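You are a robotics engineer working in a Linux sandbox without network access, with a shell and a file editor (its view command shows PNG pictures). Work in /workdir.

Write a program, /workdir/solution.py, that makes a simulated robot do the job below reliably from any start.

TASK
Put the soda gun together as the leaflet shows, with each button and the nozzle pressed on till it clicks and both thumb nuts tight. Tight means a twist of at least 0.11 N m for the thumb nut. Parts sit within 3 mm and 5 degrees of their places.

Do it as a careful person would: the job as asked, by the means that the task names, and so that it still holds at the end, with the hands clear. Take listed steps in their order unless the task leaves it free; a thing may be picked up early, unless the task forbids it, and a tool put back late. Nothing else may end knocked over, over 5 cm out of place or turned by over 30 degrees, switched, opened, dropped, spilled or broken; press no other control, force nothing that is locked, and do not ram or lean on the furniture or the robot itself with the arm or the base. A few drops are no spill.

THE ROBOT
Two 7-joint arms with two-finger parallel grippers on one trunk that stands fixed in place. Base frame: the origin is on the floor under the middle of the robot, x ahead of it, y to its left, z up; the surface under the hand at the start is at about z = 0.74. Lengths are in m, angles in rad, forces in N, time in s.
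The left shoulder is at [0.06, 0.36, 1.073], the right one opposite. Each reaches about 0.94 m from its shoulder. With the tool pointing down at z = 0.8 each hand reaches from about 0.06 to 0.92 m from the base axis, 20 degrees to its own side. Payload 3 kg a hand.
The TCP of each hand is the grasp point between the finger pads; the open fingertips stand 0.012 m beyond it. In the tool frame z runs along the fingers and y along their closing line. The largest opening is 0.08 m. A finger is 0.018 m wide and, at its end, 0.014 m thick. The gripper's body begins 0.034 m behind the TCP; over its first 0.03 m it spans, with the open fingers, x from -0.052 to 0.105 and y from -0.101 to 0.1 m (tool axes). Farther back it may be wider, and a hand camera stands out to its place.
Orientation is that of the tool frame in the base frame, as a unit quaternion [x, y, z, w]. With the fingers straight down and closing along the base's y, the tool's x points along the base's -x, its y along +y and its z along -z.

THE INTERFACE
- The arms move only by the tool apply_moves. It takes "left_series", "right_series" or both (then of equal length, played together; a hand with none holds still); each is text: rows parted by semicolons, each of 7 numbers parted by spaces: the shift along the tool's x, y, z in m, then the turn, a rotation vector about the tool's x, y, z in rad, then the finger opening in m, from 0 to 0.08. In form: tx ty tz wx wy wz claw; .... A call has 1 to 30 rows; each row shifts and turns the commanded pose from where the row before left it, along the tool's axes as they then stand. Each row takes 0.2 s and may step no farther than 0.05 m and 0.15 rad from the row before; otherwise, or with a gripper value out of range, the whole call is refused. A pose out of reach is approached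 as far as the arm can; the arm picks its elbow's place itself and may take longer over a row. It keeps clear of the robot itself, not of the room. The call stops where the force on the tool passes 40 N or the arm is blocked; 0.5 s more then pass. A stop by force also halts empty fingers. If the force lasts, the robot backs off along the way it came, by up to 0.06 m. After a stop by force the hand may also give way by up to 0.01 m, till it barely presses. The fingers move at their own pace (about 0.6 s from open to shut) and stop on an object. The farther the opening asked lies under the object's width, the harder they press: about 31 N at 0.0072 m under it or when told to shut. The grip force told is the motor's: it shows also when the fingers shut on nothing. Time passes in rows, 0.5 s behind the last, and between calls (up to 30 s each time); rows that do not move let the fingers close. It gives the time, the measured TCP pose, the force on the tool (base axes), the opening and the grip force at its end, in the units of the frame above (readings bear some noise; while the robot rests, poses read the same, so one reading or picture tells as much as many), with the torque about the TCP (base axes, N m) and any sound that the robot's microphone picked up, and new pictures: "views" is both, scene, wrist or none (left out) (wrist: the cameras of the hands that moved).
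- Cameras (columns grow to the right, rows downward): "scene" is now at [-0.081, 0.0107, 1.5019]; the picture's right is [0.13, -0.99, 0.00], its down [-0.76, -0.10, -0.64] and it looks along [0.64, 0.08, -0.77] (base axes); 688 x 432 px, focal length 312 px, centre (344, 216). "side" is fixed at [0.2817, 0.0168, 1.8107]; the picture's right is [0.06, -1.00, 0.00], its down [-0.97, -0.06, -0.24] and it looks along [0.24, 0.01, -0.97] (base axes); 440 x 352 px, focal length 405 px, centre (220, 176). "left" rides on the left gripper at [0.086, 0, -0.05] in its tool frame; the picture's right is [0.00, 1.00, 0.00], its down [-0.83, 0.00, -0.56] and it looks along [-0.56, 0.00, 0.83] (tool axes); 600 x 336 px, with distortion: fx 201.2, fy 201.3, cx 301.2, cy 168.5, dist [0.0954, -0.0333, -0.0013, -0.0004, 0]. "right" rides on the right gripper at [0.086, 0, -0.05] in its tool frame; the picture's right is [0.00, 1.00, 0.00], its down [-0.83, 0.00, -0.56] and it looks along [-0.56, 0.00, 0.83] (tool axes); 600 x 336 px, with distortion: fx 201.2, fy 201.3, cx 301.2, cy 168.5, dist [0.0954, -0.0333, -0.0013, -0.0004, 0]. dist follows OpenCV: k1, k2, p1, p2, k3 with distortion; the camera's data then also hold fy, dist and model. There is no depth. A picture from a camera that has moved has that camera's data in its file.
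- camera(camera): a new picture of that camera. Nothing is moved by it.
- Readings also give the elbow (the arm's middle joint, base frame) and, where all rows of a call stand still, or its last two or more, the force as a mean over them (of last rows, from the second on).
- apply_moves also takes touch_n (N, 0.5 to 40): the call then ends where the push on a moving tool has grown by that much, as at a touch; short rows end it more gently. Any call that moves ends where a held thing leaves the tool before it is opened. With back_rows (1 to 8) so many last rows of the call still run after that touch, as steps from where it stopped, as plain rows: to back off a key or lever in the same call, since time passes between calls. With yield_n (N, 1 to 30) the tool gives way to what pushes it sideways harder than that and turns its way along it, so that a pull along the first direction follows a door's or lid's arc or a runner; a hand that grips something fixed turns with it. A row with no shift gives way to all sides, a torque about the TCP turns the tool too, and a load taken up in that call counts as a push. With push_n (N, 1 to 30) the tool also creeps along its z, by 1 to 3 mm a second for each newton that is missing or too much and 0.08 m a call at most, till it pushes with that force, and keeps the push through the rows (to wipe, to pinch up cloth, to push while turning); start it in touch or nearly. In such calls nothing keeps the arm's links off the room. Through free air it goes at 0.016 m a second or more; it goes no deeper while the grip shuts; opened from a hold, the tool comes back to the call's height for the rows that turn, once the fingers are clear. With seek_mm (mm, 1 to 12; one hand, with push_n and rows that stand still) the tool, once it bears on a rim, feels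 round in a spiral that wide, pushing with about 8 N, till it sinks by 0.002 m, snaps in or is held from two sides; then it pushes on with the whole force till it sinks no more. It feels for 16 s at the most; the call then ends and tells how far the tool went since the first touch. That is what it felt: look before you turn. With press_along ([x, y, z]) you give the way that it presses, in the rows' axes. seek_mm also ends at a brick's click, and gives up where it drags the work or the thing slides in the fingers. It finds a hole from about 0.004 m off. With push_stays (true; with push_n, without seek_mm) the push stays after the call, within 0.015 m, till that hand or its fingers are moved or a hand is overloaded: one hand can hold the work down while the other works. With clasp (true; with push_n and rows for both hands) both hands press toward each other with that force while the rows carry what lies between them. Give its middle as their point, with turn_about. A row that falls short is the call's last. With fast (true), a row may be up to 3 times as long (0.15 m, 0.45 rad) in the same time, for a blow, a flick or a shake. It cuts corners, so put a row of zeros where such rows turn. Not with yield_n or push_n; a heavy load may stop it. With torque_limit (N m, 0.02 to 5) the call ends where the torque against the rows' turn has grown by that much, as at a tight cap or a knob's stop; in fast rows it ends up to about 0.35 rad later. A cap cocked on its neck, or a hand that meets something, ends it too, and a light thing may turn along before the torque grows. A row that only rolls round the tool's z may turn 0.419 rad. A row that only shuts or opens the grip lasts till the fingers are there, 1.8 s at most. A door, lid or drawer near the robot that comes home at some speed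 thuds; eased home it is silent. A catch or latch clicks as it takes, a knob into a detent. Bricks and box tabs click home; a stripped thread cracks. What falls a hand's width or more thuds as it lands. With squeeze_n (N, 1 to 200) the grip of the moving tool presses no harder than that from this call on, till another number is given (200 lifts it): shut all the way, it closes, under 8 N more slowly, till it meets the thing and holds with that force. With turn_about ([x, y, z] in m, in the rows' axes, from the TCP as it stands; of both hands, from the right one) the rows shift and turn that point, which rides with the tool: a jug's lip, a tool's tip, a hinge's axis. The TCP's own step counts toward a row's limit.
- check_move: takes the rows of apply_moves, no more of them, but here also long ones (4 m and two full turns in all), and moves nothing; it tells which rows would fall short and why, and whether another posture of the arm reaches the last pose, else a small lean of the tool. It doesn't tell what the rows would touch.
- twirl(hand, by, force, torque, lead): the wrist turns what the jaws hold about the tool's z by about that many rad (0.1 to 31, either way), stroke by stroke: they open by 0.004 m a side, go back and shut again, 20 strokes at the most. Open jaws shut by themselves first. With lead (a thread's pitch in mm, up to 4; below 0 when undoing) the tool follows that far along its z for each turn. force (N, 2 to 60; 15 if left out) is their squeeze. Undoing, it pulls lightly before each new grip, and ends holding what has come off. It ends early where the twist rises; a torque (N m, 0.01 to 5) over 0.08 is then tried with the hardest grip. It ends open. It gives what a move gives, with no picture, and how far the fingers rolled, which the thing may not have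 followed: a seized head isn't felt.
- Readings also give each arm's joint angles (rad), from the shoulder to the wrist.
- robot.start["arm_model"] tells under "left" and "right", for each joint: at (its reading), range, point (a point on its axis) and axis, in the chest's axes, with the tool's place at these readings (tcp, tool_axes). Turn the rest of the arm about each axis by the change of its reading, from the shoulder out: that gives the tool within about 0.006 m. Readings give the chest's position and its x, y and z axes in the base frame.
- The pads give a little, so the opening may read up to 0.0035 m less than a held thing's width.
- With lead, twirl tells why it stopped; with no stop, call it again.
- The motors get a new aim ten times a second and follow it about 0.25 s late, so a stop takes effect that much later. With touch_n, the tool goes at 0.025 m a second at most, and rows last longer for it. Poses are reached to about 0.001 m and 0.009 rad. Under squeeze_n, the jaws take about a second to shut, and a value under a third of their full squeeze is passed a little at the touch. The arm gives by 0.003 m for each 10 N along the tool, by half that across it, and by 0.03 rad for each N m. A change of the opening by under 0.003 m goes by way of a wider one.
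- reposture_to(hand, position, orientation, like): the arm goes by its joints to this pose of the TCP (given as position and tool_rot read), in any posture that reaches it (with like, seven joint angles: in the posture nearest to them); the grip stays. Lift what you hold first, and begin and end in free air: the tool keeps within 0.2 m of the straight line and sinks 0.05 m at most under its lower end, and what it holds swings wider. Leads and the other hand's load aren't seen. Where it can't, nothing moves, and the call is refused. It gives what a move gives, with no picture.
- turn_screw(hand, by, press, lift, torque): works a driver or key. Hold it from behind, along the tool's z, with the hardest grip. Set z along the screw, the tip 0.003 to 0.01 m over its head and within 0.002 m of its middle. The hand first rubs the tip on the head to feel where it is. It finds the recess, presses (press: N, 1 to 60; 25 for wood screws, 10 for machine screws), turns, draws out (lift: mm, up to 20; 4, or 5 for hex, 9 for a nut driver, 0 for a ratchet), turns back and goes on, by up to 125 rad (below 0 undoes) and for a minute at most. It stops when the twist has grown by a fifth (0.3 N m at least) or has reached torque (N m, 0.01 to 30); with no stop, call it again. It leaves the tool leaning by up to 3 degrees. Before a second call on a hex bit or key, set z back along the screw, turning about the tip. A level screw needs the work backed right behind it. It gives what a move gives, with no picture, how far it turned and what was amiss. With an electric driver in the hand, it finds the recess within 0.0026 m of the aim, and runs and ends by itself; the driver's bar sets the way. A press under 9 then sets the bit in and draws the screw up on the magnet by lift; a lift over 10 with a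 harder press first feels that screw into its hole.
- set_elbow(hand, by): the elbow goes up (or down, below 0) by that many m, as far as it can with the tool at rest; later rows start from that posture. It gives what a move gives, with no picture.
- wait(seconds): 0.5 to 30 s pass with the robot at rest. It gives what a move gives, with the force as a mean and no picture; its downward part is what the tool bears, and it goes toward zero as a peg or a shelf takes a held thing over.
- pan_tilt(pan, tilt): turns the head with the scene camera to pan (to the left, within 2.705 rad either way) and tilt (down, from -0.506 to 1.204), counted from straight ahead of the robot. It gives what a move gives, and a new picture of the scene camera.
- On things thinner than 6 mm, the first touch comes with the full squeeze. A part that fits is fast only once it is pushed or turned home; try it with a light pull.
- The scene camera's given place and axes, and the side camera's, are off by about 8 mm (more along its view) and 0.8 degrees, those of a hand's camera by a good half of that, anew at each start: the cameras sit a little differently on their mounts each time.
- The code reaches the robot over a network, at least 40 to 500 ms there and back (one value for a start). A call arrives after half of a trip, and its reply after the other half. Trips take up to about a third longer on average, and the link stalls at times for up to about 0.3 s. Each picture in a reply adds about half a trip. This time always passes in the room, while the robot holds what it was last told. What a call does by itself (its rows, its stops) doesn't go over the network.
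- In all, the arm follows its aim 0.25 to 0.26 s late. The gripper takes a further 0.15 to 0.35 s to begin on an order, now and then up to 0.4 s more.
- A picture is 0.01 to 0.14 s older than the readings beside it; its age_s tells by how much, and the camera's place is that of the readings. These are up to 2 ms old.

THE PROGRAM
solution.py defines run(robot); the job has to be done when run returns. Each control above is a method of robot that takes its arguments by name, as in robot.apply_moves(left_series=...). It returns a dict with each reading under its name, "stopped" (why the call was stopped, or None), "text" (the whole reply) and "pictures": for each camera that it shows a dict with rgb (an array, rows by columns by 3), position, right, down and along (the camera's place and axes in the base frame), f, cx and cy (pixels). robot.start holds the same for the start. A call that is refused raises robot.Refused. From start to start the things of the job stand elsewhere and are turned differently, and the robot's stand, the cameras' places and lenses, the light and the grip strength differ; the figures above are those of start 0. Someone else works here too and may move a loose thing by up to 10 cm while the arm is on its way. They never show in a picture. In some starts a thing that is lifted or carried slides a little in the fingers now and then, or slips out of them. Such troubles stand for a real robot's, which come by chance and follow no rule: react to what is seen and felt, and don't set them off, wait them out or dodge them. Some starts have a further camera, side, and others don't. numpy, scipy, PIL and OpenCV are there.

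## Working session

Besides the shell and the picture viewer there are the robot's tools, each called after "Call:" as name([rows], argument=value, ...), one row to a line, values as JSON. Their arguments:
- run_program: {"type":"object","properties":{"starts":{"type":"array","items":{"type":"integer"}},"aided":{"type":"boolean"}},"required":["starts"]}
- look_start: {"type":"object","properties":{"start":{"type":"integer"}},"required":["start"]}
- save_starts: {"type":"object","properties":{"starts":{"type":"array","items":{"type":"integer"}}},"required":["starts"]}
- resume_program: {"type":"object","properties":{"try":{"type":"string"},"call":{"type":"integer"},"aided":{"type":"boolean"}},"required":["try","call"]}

Start 0 reads:
time: 0.0
left_position: [0.5615, 0.3047, 1.0896]
left_tool_rot: [0.0, 1.0, 0.0, 0.0]
left_force: [0.3, 0.0, 0.0]
left_moment: [0.0, -0.01, -0.02]
left_gripper_width: 0.0802
left_gripper_force: 0.0
left_joint angles: [0.049, -0.143, 0.059, 2.185, 0.009, 1.1, 0.103]
left_elbow: [0.0957, 0.3527, 1.3981]
right_position: [0.5819, -0.2301, 1.0906]
right_tool_rot: [-0.001, 1.0, 0.0, 0.0]
right_force: [-0.3, 0.3, -0.3]
right_moment: [0.02, -0.02, 0.01]
right_gripper_width: 0.0803
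right_gripper_force: 0.1
right_joint angles: [0.161, -0.044, 0.082, 2.07, 0.003, 1.115, 0.239]
right_elbow: [0.1238, -0.3379, 1.3905]
chest position: [-0.0001, 0.0002, 1.073]
chest axes: [[1.0, 0.0004, 0.0], [-0.0004, 1.0, 0.0], [0.0, 0.0, 1.0]]
head pan, tilt: [0.129, 0.874]
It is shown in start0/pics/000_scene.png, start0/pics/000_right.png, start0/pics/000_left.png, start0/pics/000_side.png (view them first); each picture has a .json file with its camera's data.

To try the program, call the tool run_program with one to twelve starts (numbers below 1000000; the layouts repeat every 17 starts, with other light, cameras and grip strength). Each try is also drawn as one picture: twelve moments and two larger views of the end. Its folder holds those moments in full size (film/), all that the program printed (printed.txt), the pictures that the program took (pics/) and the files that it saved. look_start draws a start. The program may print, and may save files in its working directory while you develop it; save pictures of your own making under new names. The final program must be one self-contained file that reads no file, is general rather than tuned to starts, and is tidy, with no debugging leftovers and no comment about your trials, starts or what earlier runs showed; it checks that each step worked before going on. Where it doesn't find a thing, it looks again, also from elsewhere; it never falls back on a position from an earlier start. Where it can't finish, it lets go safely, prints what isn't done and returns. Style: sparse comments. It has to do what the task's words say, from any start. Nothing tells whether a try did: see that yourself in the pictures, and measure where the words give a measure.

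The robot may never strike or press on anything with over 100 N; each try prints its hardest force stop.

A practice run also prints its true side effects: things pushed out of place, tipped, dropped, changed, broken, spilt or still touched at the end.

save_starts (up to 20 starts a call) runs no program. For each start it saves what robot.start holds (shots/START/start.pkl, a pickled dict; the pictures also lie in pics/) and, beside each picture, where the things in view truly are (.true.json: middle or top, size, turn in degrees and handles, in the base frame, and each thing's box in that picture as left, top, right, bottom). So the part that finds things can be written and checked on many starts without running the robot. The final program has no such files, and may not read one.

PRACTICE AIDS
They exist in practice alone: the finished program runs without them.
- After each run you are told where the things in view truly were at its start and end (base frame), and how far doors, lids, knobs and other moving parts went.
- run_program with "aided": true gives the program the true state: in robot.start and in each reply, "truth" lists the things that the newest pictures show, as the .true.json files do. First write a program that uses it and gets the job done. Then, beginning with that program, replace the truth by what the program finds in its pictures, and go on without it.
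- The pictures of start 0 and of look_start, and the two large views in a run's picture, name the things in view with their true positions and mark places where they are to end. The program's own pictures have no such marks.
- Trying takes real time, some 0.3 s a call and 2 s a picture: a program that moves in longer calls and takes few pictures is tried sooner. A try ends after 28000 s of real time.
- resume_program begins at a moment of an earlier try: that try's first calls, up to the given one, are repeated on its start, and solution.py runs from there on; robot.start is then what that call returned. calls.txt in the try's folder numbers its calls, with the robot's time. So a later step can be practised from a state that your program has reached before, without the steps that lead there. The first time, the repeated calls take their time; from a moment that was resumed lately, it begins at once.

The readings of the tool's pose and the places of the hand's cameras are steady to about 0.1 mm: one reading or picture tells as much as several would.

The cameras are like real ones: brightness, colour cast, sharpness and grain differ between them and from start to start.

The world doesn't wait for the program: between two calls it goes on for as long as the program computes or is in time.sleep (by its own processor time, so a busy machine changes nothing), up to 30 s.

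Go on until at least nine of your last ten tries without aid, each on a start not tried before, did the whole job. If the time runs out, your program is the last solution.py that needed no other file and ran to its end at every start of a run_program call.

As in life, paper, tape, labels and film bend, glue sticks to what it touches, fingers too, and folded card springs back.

```bash
cd /workdir; ls -laR . | head -50; cat start0/pics/*.json
```

```text
.:
total 16
drwxr-xr-x  4 agent agent 4096 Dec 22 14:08 .
drwxr-xr-x 22 root  root  4096 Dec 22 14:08 ..
drwxr-xr-x  2 agent agent 4096 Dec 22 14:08 pics
drwxr-xr-x  3 agent agent 4096 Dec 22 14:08 start0

./pics:
total 8
drwxr-xr-x 2 agent agent 4096 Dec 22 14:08 .
drwxr-xr-x 4 agent agent 4096 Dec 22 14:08 ..

./start0:
total 12
drwxr-xr-x 3 agent agent 4096 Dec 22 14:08 .
drwxr-xr-x 4 agent agent 4096 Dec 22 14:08 ..
drwxr-xr-x 2 agent agent 4096 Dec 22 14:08 pics

./start0/pics:
total 1144
drwxr-xr-x 2 agent agent   4096 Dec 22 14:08 .
drwxr-xr-x 3 agent agent   4096 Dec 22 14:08 ..
-rw-r--r-- 1 agent agent    274 Jan  1  1970 000_left.json
-rw-r--r-- 1 agent agent 282869 Jan  1  1970 000_left.png
-rw-r--r-- 1 agent agent    274 Jan  1  1970 000_right.json
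-rw-r--r-- 1 agent agent 248749 Jan  1  1970 000_right.png
-rw-r--r-- 1 agent agent    197 Jan  1  1970 000_scene.json
-rw-r--r-- 1 agent agent 372797 Jan  1  1970 000_scene.png
-rw-r--r-- 1 agent agent    197 Jan  1  1970 000_side.json
-rw-r--r-- 1 agent agent 231274 Jan  1  1970 000_side.png
{"position": [0.4756, 0.3042, 1.1395], "right": [-0.0012, 1.0, 0.001], "down": [0.8273, 0.0005, 0.5619], "along": [0.5619, 0.0014, -0.8273], "f": 201.2, "cx": 301.2, "cy": 168.5, "fy": 201.3, "dist": [0.0954, -0.0333, -0.0013, -0.0004, 0], "model": "radial", "age_s": 0.051}{"position": [0.4958, -0.2311, 1.1414], "right": [-0.0013, 1.0, 0.0014], "down": [0.8272, 0.0003, 0.562], "along": [0.562, 0.0019, -0.8272], "f": 201.2, "cx": 301.2, "cy": 168.5, "fy": 201.3, "dist": [0.0954, -0.0333, -0.0013, -0.0004, 0], "model": "radial", "age_s": 0.033}{"position": [-0.081, 0.0107, 1.5019], "right": [0.1289, -0.9917, 0.0], "down": [-0.761, -0.0989, -0.6412], "along": [0.6358, 0.0827, -0.7674], "f": 312.1, "cx": 344.0, "cy": 216.0, "age_s": 0.024}{"position": [0.2817, 0.0168, 1.8107], "right": [0.0575, -0.9983, 0.0], "down": [-0.9689, -0.0558, -0.241], "along": [0.2407, 0.0139, -0.9705], "f": 404.9, "cx": 220.0, "cy": 176.0, "age_s": 0.039}
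```

View /workdir/start0/pics/000_scene.png

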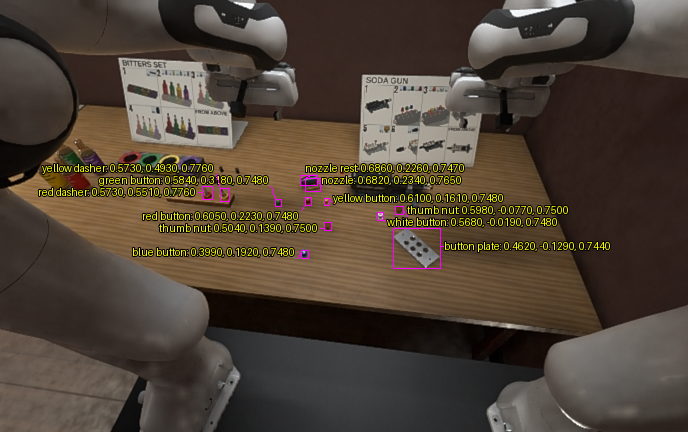

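View /workdir/start0/pics/000_right.png

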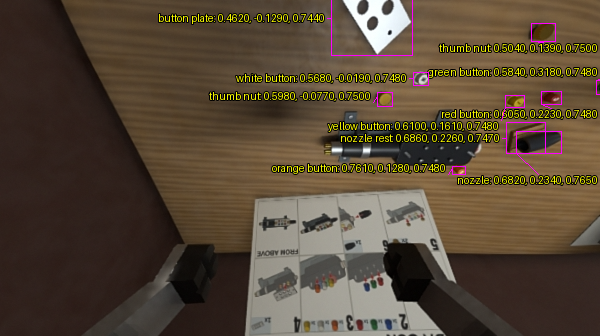

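View /workdir/start0/pics/000_left.png

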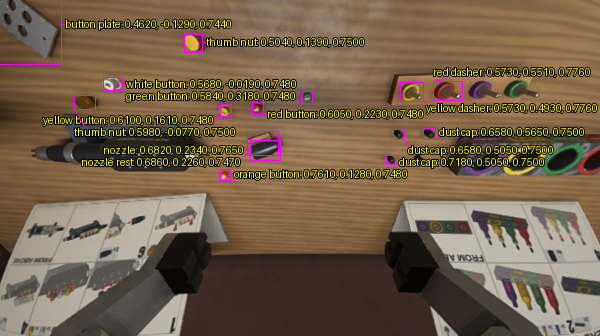

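View /workdir/start0/pics/000_side.png

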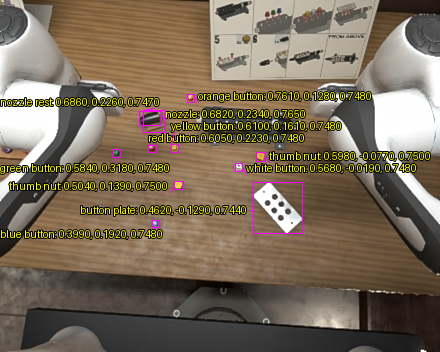

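Call:
save_starts(starts=[0,1,2,3,4,5,6,7,8,9,10,11,12,13,14,15,16])

```text
shots/0: start.pkl, pics/000_scene.true.json, pics/000_right.true.json, pics/000_left.true.json, pics/000_side.true.json
shots/1: start.pkl, pics/000_scene.true.json, pics/000_right.true.json, pics/000_left.true.json, pics/000_side.true.json
shots/2: start.pkl, pics/000_scene.true.json, pics/000_right.true.json, pics/000_left.true.json, pics/000_side.true.json
shots/3: start.pkl, pics/000_scene.true.json, pics/000_right.true.json, pics/000_left.true.json, pics/000_side.true.json
shots/4: start.pkl, pics/000_scene.true.json, pics/000_right.true.json, pics/000_left.true.json, pics/000_side.true.json
shots/5: start.pkl, pics/000_scene.true.json, pics/000_right.true.json, pics/000_left.true.json, pics/000_side.true.json
shots/6: start.pkl, pics/000_scene.true.json, pics/000_right.true.json, pics/000_left.true.json, pics/000_side.true.json
shots/7: start.pkl, pics/000_scene.true.json, pics/000_right.true.json, pics/000_left.true.json, pics/000_side.true.json
shots/8: start.pkl, pics/000_scene.true.json, pics/000_right.true.json, pics/000_left.true.json, pics/000_side.true.json
shots/9: start.pkl, pics/000_scene.true.json, pics/000_right.true.json, pics/000_left.true.json, pics/000_side.true.json
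shots/10: start.pkl, pics/000_scene.true.json, pics/000_right.true.json, pics/000_left.true.json, pics/000_side.true.json
shots/11: start.pkl, pics/000_scene.true.json, pics/000_right.true.json, pics/000_left.true.json, pics/000_side.true.json
shots/12: start.pkl, pics/000_scene.true.json, pics/000_right.true.json, pics/000_left.true.json, pics/000_side.true.json
shots/13: start.pkl, pics/000_scene.true.json, pics/000_right.true.json, pics/000_left.true.json, pics/000_side.true.json
shots/14: start.pkl, pics/000_scene.true.json, pics/000_right.true.json, pics/000_left.true.json, pics/000_side.true.json
shots/15: start.pkl, pics/000_scene.true.json, pics/000_right.true.json, pics/000_left.true.json, pics/000_side.true.json
shots/16: start.pkl, pics/000_scene.true.json, pics/000_right.true.json, pics/000_left.true.json, pics/000_side.true.json
```

```bash
cd /workdir; nproc; free -g; python3 -c "
import cv2, numpy, scipy, PIL, sys; print(sys.version, cv2.__version__, numpy.__version__, scipy.__version__, PIL.__version__)"; pip list 2>/dev/null; ls -R shots | head -40
```

```text
2
               total        used        free      shared  buff/cache   available
Mem:               3           0           3           0           0           3
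Swap:              0           0           0
3.13.15 (main, Aug  5 2026, 12:25:43) [GCC 15.3.0] 4.12.0 2.3.5 1.16.1 12.3.0
shots:
0
1
10
11
12
13
14
15
16
2
3
4
5
6
7
8
9

shots/0:
pics
start.pkl

shots/0/pics:
000_left.json
000_left.png
000_left.true.json
000_right.json
000_right.png
000_right.true.json
000_scene.json
000_scene.png
000_scene.true.json
000_side.json
000_side.png
000_side.true.json

shots/1:
pics
start.pkl
```

```bash
cd /workdir; cat shots/0/pics/*.true.json; python3 -c "
import pickle
s=pickle.load(open('shots/0/start.pkl','rb'))
for k,v in s.items():
    if k!='pictures': print(k,':',v)
print(s['pictures'].keys(), {k:v for k,v in s['pictures']['left'].items() if k!='rgb'})
"
```

```text
{"time_s": 0.0, "things": [{"name": "button plate", "centre": [0.462, -0.129, 0.744], "size": [0.132, 0.058, 0.009], "yaw": 44.0, "tilt": 0, "foot_top_z": [0.74, 0.749], "box": [-20, -17, 61, 64]}, {"name": "red button", "centre": [0.605, 0.223, 0.748], "size": [0.019, 0.019, 0.017], "yaw": -165.0, "tilt": 0, "foot_top_z": [0.74, 0.757], "box": [252, 102, 263, 114]}, {"name": "green button", "centre": [0.584, 0.318, 0.748], "size": [0.019, 0.019, 0.017], "yaw": -169.0, "tilt": 0, "foot_top_z": [0.74, 0.757], "box": [302, 91, 312, 103]}, {"name": "blue button", "centre": [0.399, 0.192, 0.748], "size": [0.019, 0.019, 0.017], "yaw": -44.0, "tilt": 0, "foot_top_z": [0.74, 0.757]}, {"name": "yellow button", "centre": [0.61, 0.161, 0.748], "size": [0.019, 0.019, 0.017], "yaw": 143.0, "tilt": 0, "foot_top_z": [0.74, 0.757], "box": [220, 104, 231, 116]}, {"name": "white button", "centre": [0.568, -0.019, 0.748], "size": [0.019, 0.019, 0.017], "yaw": -17.0, "tilt": 0, "foot_top_z": [0.74, 0.757], "box": [103, 77, 122, 90]}, {"name": "orange button", "centre": [0.761, 0.128, 0.748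], "size": [0.019, 0.019, 0.017], "yaw": 58.0, "tilt": 0, "foot_top_z": [0.74, 0.757], "box": [220, 169, 230, 180]}, {"name": "thumb nut", "centre": [0.504, 0.139, 0.75], "size": [0.022, 0.022, 0.02], "yaw": 176.0, "tilt": 0, "foot_top_z": [0.74, 0.76], "box": [184, 34, 202, 52]}, {"name": "thumb nut", "centre": [0.598, -0.077, 0.75], "size": [0.022, 0.022, 0.02], "yaw": 75.0, "tilt": 0, "foot_top_z": [0.74, 0.76], "box": [74, 95, 95, 109]}, {"name": "nozzle", "centre": [0.682, 0.234, 0.765], "size": [0.031, 0.031, 0.054], "yaw": -167.0, "tilt": 90, "foot_top_z": [0.75, 0.781], "box": [250, 140, 280, 160]}, {"name": "nozzle rest", "centre": [0.686, 0.226, 0.747], "size": [0.05, 0.05, 0.014], "yaw": -69.0, "tilt": 0, "foot_top_z": [0.74, 0.754], "box": [247, 131, 278, 155]}, {"name": "yellow dasher", "centre": [0.573, 0.493, 0.776], "size": [0.027, 0.027, 0.059], "yaw": 90.0, "tilt": 0, "foot_top_z": [0.746, 0.805], "box": [400, 82, 423, 101]}, {"name": "dust cap", "centre": [0.658, 0.505, 0.75], "size": [0.013, 0.013, 0.021], "yaw": 90.0, "tilt": 0, "foot_top_z": [0.74, 0.761], "box": [393, 129, 404, 139]}, {"name": "red dasher", "centre": [0.573, 0.551, 0.776], "size": [0.027, 0.027, 0.059], "yaw": 90.0, "tilt": 0, "foot_top_z": [0.746, 0.805], "box": [433, 81, 462, 100]}, {"name": "dust cap", "centre": [0.718, 0.505, 0.75], "size": [0.013, 0.013, 0.021], "yaw": 90.0, "tilt": 0, "foot_top_z": [0.74, 0.761], "box": [386, 155, 395, 164]}, {"name": "dust cap", "centre": [0.658, 0.565, 0.75], "size": [0.013, 0.013, 0.021], "yaw": 90.0, "tilt": 0, "foot_top_z": [0.74, 0.761], "box": [423, 128, 435, 139]}]}{"time_s": 0.0, "things": [{"name": "button plate", "centre": [0.462, -0.129, 0.744], "size": [0.132, 0.058, 0.009], "yaw": 44.0, "tilt": 0, "foot_top_z": [0.74, 0.749], "box":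 [331, -18, 412, 55]}, {"name": "red button", "centre": [0.605, 0.223, 0.748], "size": [0.019, 0.019, 0.017], "yaw": -165.0, "tilt": 0, "foot_top_z": [0.74, 0.757], "box": [541, 91, 561, 104]}, {"name": "green button", "centre": [0.584, 0.318, 0.748], "size": [0.019, 0.019, 0.017], "yaw": -169.0, "tilt": 0, "foot_top_z": [0.74, 0.757], "box": [596, 80, 615, 94]}, {"name": "blue button", "centre": [0.399, 0.192, 0.748], "size": [0.019, 0.019, 0.017], "yaw": -44.0, "tilt": 0, "foot_top_z": [0.74, 0.757]}, {"name": "yellow button", "centre": [0.61, 0.161, 0.748], "size": [0.019, 0.019, 0.017], "yaw": 143.0, "tilt": 0, "foot_top_z": [0.74, 0.757], "box": [505, 95, 524, 107]}, {"name": "white button", "centre": [0.568, -0.019, 0.748], "size": [0.019, 0.019, 0.017], "yaw": -17.0, "tilt": 0, "foot_top_z": [0.74, 0.757], "box": [413, 72, 428, 85]}, {"name": "orange button", "centre": [0.761, 0.128, 0.748], "size": [0.019, 0.019, 0.017], "yaw": 58.0, "tilt": 0, "foot_top_z": [0.74, 0.757], "box": [452, 166, 465, 174]}, {"name": "thumb nut", "centre": [0.504, 0.139, 0.75], "size": [0.022, 0.022, 0.02], "yaw": 176.0, "tilt": 0, "foot_top_z": [0.74, 0.76], "box": [531, 23, 555, 41]}, {"name": "thumb nut", "centre": [0.598, -0.077, 0.75], "size": [0.022, 0.022, 0.02], "yaw": 75.0, "tilt": 0, "foot_top_z": [0.74, 0.76], "box": [377, 92, 392, 106]}, {"name": "nozzle", "centre": [0.682, 0.234, 0.765], "size": [0.031, 0.031, 0.054], "yaw": -167.0, "tilt": 90, "foot_top_z": [0.75, 0.781], "box": [516, 131, 561, 153]}, {"name": "nozzle rest", "centre": [0.686, 0.226, 0.747], "size": [0.05, 0.05, 0.014], "yaw": -69.0, "tilt": 0, "foot_top_z": [0.74, 0.754], "box": [506, 122, 545, 153]}, {"name": "yellow dasher", "centre": [0.573, 0.493, 0.776], "size": [0.027, 0.027, 0.059], "yaw": 90.0, "tilt":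 0, "foot_top_z": [0.746, 0.805]}, {"name": "dust cap", "centre": [0.658, 0.505, 0.75], "size": [0.013, 0.013, 0.021], "yaw": 90.0, "tilt": 0, "foot_top_z": [0.74, 0.761]}, {"name": "red dasher", "centre": [0.573, 0.551, 0.776], "size": [0.027, 0.027, 0.059], "yaw": 90.0, "tilt": 0, "foot_top_z": [0.746, 0.805]}, {"name": "dust cap", "centre": [0.718, 0.505, 0.75], "size": [0.013, 0.013, 0.021], "yaw": 90.0, "tilt": 0, "foot_top_z": [0.74, 0.761]}, {"name": "dust cap", "centre": [0.658, 0.565, 0.75], "size": [0.013, 0.013, 0.021], "yaw": 90.0, "tilt": 0, "foot_top_z": [0.74, 0.761]}]}{"time_s": 0.0, "things": [{"name": "button plate", "centre": [0.462, -0.129, 0.744], "size": [0.132, 0.058, 0.009], "yaw": 44.0, "tilt": 0, "foot_top_z": [0.74, 0.749], "box": [393, 228, 440, 268]}, {"name": "red button", "centre": [0.605, 0.223, 0.748], "size": [0.019, 0.019, 0.017], "yaw": -165.0, "tilt": 0, "foot_top_z": [0.74, 0.757], "box": [305, 197, 311, 205]}, {"name": "green button", "centre": [0.584, 0.318, 0.748], "size": [0.019, 0.019, 0.017], "yaw": -169.0, "tilt": 0, "foot_top_z": [0.74, 0.757], "box": [275, 199, 281, 206]}, {"name": "blue button", "centre": [0.399, 0.192, 0.748], "size": [0.019, 0.019, 0.017], "yaw": -44.0, "tilt": 0, "foot_top_z": [0.74, 0.757], "box": [301, 250, 308, 258]}, {"name": "yellow button", "centre": [0.61, 0.161, 0.748], "size": [0.019, 0.019, 0.017], "yaw": 143.0, "tilt": 0, "foot_top_z": [0.74, 0.757], "box": [324, 198, 329, 205]}, {"name": "white button", "centre": [0.568, -0.019, 0.748], "size": [0.019, 0.019, 0.017], "yaw": -17.0, "tilt": 0, "foot_top_z": [0.74, 0.757], "box": [377, 212, 383, 220]}, {"name": "orange button", "centre": [0.761, 0.128, 0.748], "size": [0.019, 0.019, 0.017], "yaw": 58.0, "tilt": 0, "foot_top_z": [0.74, 0.757]}, {"name":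 "thumb nut", "centre": [0.504, 0.139, 0.75], "size": [0.022, 0.022, 0.02], "yaw": 176.0, "tilt": 0, "foot_top_z": [0.74, 0.76], "box": [324, 222, 331, 230]}, {"name": "thumb nut", "centre": [0.598, -0.077, 0.75], "size": [0.022, 0.022, 0.02], "yaw": 75.0, "tilt": 0, "foot_top_z": [0.74, 0.76], "box": [395, 206, 403, 214]}, {"name": "nozzle", "centre": [0.682, 0.234, 0.765], "size": [0.031, 0.031, 0.054], "yaw": -167.0, "tilt": 90, "foot_top_z": [0.75, 0.781], "box": [300, 175, 317, 185]}, {"name": "nozzle rest", "centre": [0.686, 0.226, 0.747], "size": [0.05, 0.05, 0.014], "yaw": -69.0, "tilt": 0, "foot_top_z": [0.74, 0.754], "box": [305, 178, 320, 191]}, {"name": "yellow dasher", "centre": [0.573, 0.493, 0.776], "size": [0.027, 0.027, 0.059], "yaw": 90.0, "tilt": 0, "foot_top_z": [0.746, 0.805], "box": [220, 188, 229, 201]}, {"name": "dust cap", "centre": [0.658, 0.505, 0.75], "size": [0.013, 0.013, 0.021], "yaw": 90.0, "tilt": 0, "foot_top_z": [0.74, 0.761]}, {"name": "red dasher", "centre": [0.573, 0.551, 0.776], "size": [0.027, 0.027, 0.059], "yaw": 90.0, "tilt": 0, "foot_top_z": [0.746, 0.805], "box": [202, 186, 212, 199]}, {"name": "dust cap", "centre": [0.718, 0.505, 0.75], "size": [0.013, 0.013, 0.021], "yaw": 90.0, "tilt": 0, "foot_top_z": [0.74, 0.761]}, {"name": "dust cap", "centre": [0.658, 0.565, 0.75], "size": [0.013, 0.013, 0.021], "yaw": 90.0, "tilt": 0, "foot_top_z": [0.74, 0.761]}]}{"time_s": 0.0, "things": [{"name": "button plate", "centre": [0.462, -0.129, 0.744], "size": [0.132, 0.058, 0.009], "yaw": 44.0, "tilt": 0, "foot_top_z": [0.74, 0.749], "box": [253, 182, 302, 233]}, {"name": "red button", "centre": [0.605, 0.223, 0.748], "size": [0.019, 0.019, 0.017], "yaw": -165.0, "tilt": 0, "foot_top_z": [0.74, 0.757], "box": [148, 145, 156, 152]}, {"name":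 "green button", "centre": [0.584, 0.318, 0.748], "size": [0.019, 0.019, 0.017], "yaw": -169.0, "tilt": 0, "foot_top_z": [0.74, 0.757], "box": [113, 149, 120, 157]}, {"name": "blue button", "centre": [0.399, 0.192, 0.748], "size": [0.019, 0.019, 0.017], "yaw": -44.0, "tilt": 0, "foot_top_z": [0.74, 0.757], "box": [152, 220, 159, 227]}, {"name": "yellow button", "centre": [0.61, 0.161, 0.748], "size": [0.019, 0.019, 0.017], "yaw": 143.0, "tilt": 0, "foot_top_z": [0.74, 0.757], "box": [171, 144, 178, 152]}, {"name": "white button", "centre": [0.568, -0.019, 0.748], "size": [0.019, 0.019, 0.017], "yaw": -17.0, "tilt": 0, "foot_top_z": [0.74, 0.757], "box": [235, 163, 242, 171]}, {"name": "orange button", "centre": [0.761, 0.128, 0.748], "size": [0.019, 0.019, 0.017], "yaw": 58.0, "tilt": 0, "foot_top_z": [0.74, 0.757], "box": [187, 94, 194, 102]}, {"name": "thumb nut", "centre": [0.504, 0.139, 0.75], "size": [0.022, 0.022, 0.02], "yaw": 176.0, "tilt": 0, "foot_top_z": [0.74, 0.76], "box": [174, 181, 183, 189]}, {"name": "thumb nut", "centre": [0.598, -0.077, 0.75], "size": [0.022, 0.022, 0.02], "yaw": 75.0, "tilt": 0, "foot_top_z": [0.74, 0.76], "box": [256, 152, 265, 161]}, {"name": "nozzle", "centre": [0.682, 0.234, 0.765], "size": [0.031, 0.031, 0.054], "yaw": -167.0, "tilt": 90, "foot_top_z": [0.75, 0.781], "box": [139, 111, 161, 125]}, {"name": "nozzle rest", "centre": [0.686, 0.226, 0.747], "size": [0.05, 0.05, 0.014], "yaw": -69.0, "tilt": 0, "foot_top_z": [0.74, 0.754], "box": [143, 110, 165, 132]}, {"name": "yellow dasher", "centre": [0.573, 0.493, 0.776], "size": [0.027, 0.027, 0.059], "yaw": 90.0, "tilt": 0, "foot_top_z": [0.746, 0.805]}, {"name": "dust cap", "centre": [0.658, 0.505, 0.75], "size": [0.013, 0.013, 0.021], "yaw": 90.0, "tilt": 0, "foot_top_z": [0.74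, 0.761]}, {"name": "red dasher", "centre": [0.573, 0.551, 0.776], "size": [0.027, 0.027, 0.059], "yaw": 90.0, "tilt": 0, "foot_top_z": [0.746, 0.805]}, {"name": "dust cap", "centre": [0.718, 0.505, 0.75], "size": [0.013, 0.013, 0.021], "yaw": 90.0, "tilt": 0, "foot_top_z": [0.74, 0.761]}, {"name": "dust cap", "centre": [0.658, 0.565, 0.75], "size": [0.013, 0.013, 0.021], "yaw": 90.0, "tilt": 0, "foot_top_z": [0.74, 0.761]}]}stopped : None
text : time: 0.0
left_position: [0.5615, 0.3047, 1.0896]
left_tool_rot: [0.0, 1.0, 0.0, 0.0]
left_force: [0.3, 0.0, 0.0]
left_moment: [0.0, -0.01, -0.02]
left_gripper_width: 0.0802
left_gripper_force: 0.0
left_joint angles: [0.049, -0.143, 0.059, 2.185, 0.009, 1.1, 0.103]
left_elbow: [0.0957, 0.3527, 1.3981]
right_position: [0.5819, -0.2301, 1.0906]
right_tool_rot: [-0.001, 1.0, 0.0, 0.0]
right_force: [-0.3, 0.3, -0.3]
right_moment: [0.02, -0.02, 0.01]
right_gripper_width: 0.0803
right_gripper_force: 0.1
right_joint angles: [0.161, -0.044, 0.082, 2.07, 0.003, 1.115, 0.239]
right_elbow: [0.1238, -0.3379, 1.3905]
chest position: [-0.0001, 0.0002, 1.073]
chest axes: [[1.0, 0.0004, 0.0], [-0.0004, 1.0, 0.0], [0.0, 0.0, 1.0]]
head pan, tilt: [0.129, 0.874]
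time : 0.0
left_position : [0.5615, 0.3047, 1.0896]
left_tool_rot : [0.0, 1.0, 0.0, 0.0]
left_force : [0.3, 0.0, 0.0]
left_moment : [0.0, -0.01, -0.02]
left_gripper_width : 0.0802
left_gripper_force : 0.0
left_joint angles : [0.049, -0.143, 0.059, 2.185, 0.009, 1.1, 0.103]
left_elbow : [0.0957, 0.3527, 1.3981]
right_position : [0.5819, -0.2301, 1.0906]
right_tool_rot : [-0.001, 1.0, 0.0, 0.0]
right_force : [-0.3, 0.3, -0.3]
right_moment : [0.02, -0.02, 0.01]
right_gripper_width : 0.0803
right_gripper_force : 0.1
right_joint angles : [0.161, -0.044, 0.082, 2.07, 0.003, 1.115, 0.239]
right_elbow : [0.1238, -0.3379, 1.3905]
chest position : [-0.0001, 0.0002, 1.073]
chest axes : [[1.0, 0.0004, 0.0], [-0.0004, 1.0, 0.0], [0.0, 0.0, 1.0]]
head pan, tilt : [0.129, 0.874]
arm_model : {'left': {'at': [0.048, -0.14242, 0.06004, 2.1848, 0.0096, 1.09868, 0.1035], 'range': [[-2.86234, 2.86234], [-1.72788, 1.72788], [-2.86234, 2.86234], [0.10472, 3.03687], [-2.86234, 2.86234], [-0.57596, 3.12414], [-3.64774, 2.07694]], 'point': [[0.06, 0.36, 0.0], [0.06, 0.36, 0.0], [0.0152, 0.3622, 0.3128], [0.0964, 0.3533, 0.3245], [0.4738, 0.3134, 0.2234], [0.4738, 0.3134, 0.2234], [0.5614, 0.3044, 0.1164]], 'axis': [[0.0, 0.0, -1.0], [0.048, 0.9988, 0.0], [0.1417, -0.0068, -0.9899], [0.1073, 0.9942, 0.0085], [-0.8859, 0.0917, 0.4546], [0.103, 0.9947, 0.0], [-0.0001, 0.0, 1.0]], 'slides': [False, False, False, False, False, False, False], 'tcp': [0.5614, 0.3044, 0.0164], 'tool_axes': [[-1.0, -0.0004, -0.0001], [-0.0004, 1.0, 0.0], [0.0001, 0.0, -1.0]]}, 'right': {'at': [0.16022, -0.04433, 0.08203, 2.07031, 0.00401, 1.11544, 0.23998], 'range': [[-2.86234, 2.86234], [-1.72788, 1.72788], [-2.86234, 2.86234], [0.10472, 3.03687], [-2.86234, 2.86234], [-0.57596, 3.12414], [-3.64774, 2.07694]], 'point': [[0.06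, -0.36, 0.0], [0.06, -0.36, 0.0], [0.0462, -0.3622, 0.3157], [0.1262, -0.3425, 0.3193], [0.4963, -0.2514, 0.2245], [0.4963, -0.2514, 0.2245], [0.5818, -0.2304, 0.1175]], 'axis': [[0.0, 0.0, 1.0], [-0.1596, 0.9872, 0.0], [-0.0437, -0.0071, 0.999], [-0.2398, 0.9708, -0.0036], [0.8723, 0.2138, -0.4398], [-0.2381, 0.9712, 0.0], [0.0001, 0.0, -1.0]], 'slides': [False, False, False, False, False, False, False], 'tcp': [0.5818, -0.2304, 0.0175], 'tool_axes': [[-1.0, -0.0005, -0.0001], [-0.0005, 1.0, 0.0], [0.0001, 0.0, -1.0]]}}
dict_keys(['scene', 'right', 'left', 'side']) {'position': array([0.4756, 0.3042, 1.1395]), 'right': array([-0.0012,  1.    ,  0.001 ]), 'down': array([8.273e-01, 5.000e-04, 5.619e-01]), 'along': array([ 0.5619,  0.0014, -0.8273]), 'f': 201.2, 'cx': 301.2, 'cy': 168.5, 'fy': 201.3, 'dist': array([ 0.0954, -0.0333, -0.0013, -0.0004,  0.    ]), 'model': 'radial', 'age_s': 0.051}
```

```bash
cd /workdir; mkdir -p v; python3 -c "
from PIL import Image
im=Image.open('shots/0/pics/000_scene.png'); im.crop((250,60,500,290)).resize((1250,1150),Image.LANCZOS).save('v/a.png')
im=Image.open('shots/0/pics/000_right.png'); im.crop((230,0,600,336)).rotate(180).resize((1295,1176),Image.LANCZOS).save('v/b.png')
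"
```

```text
(no output)
```

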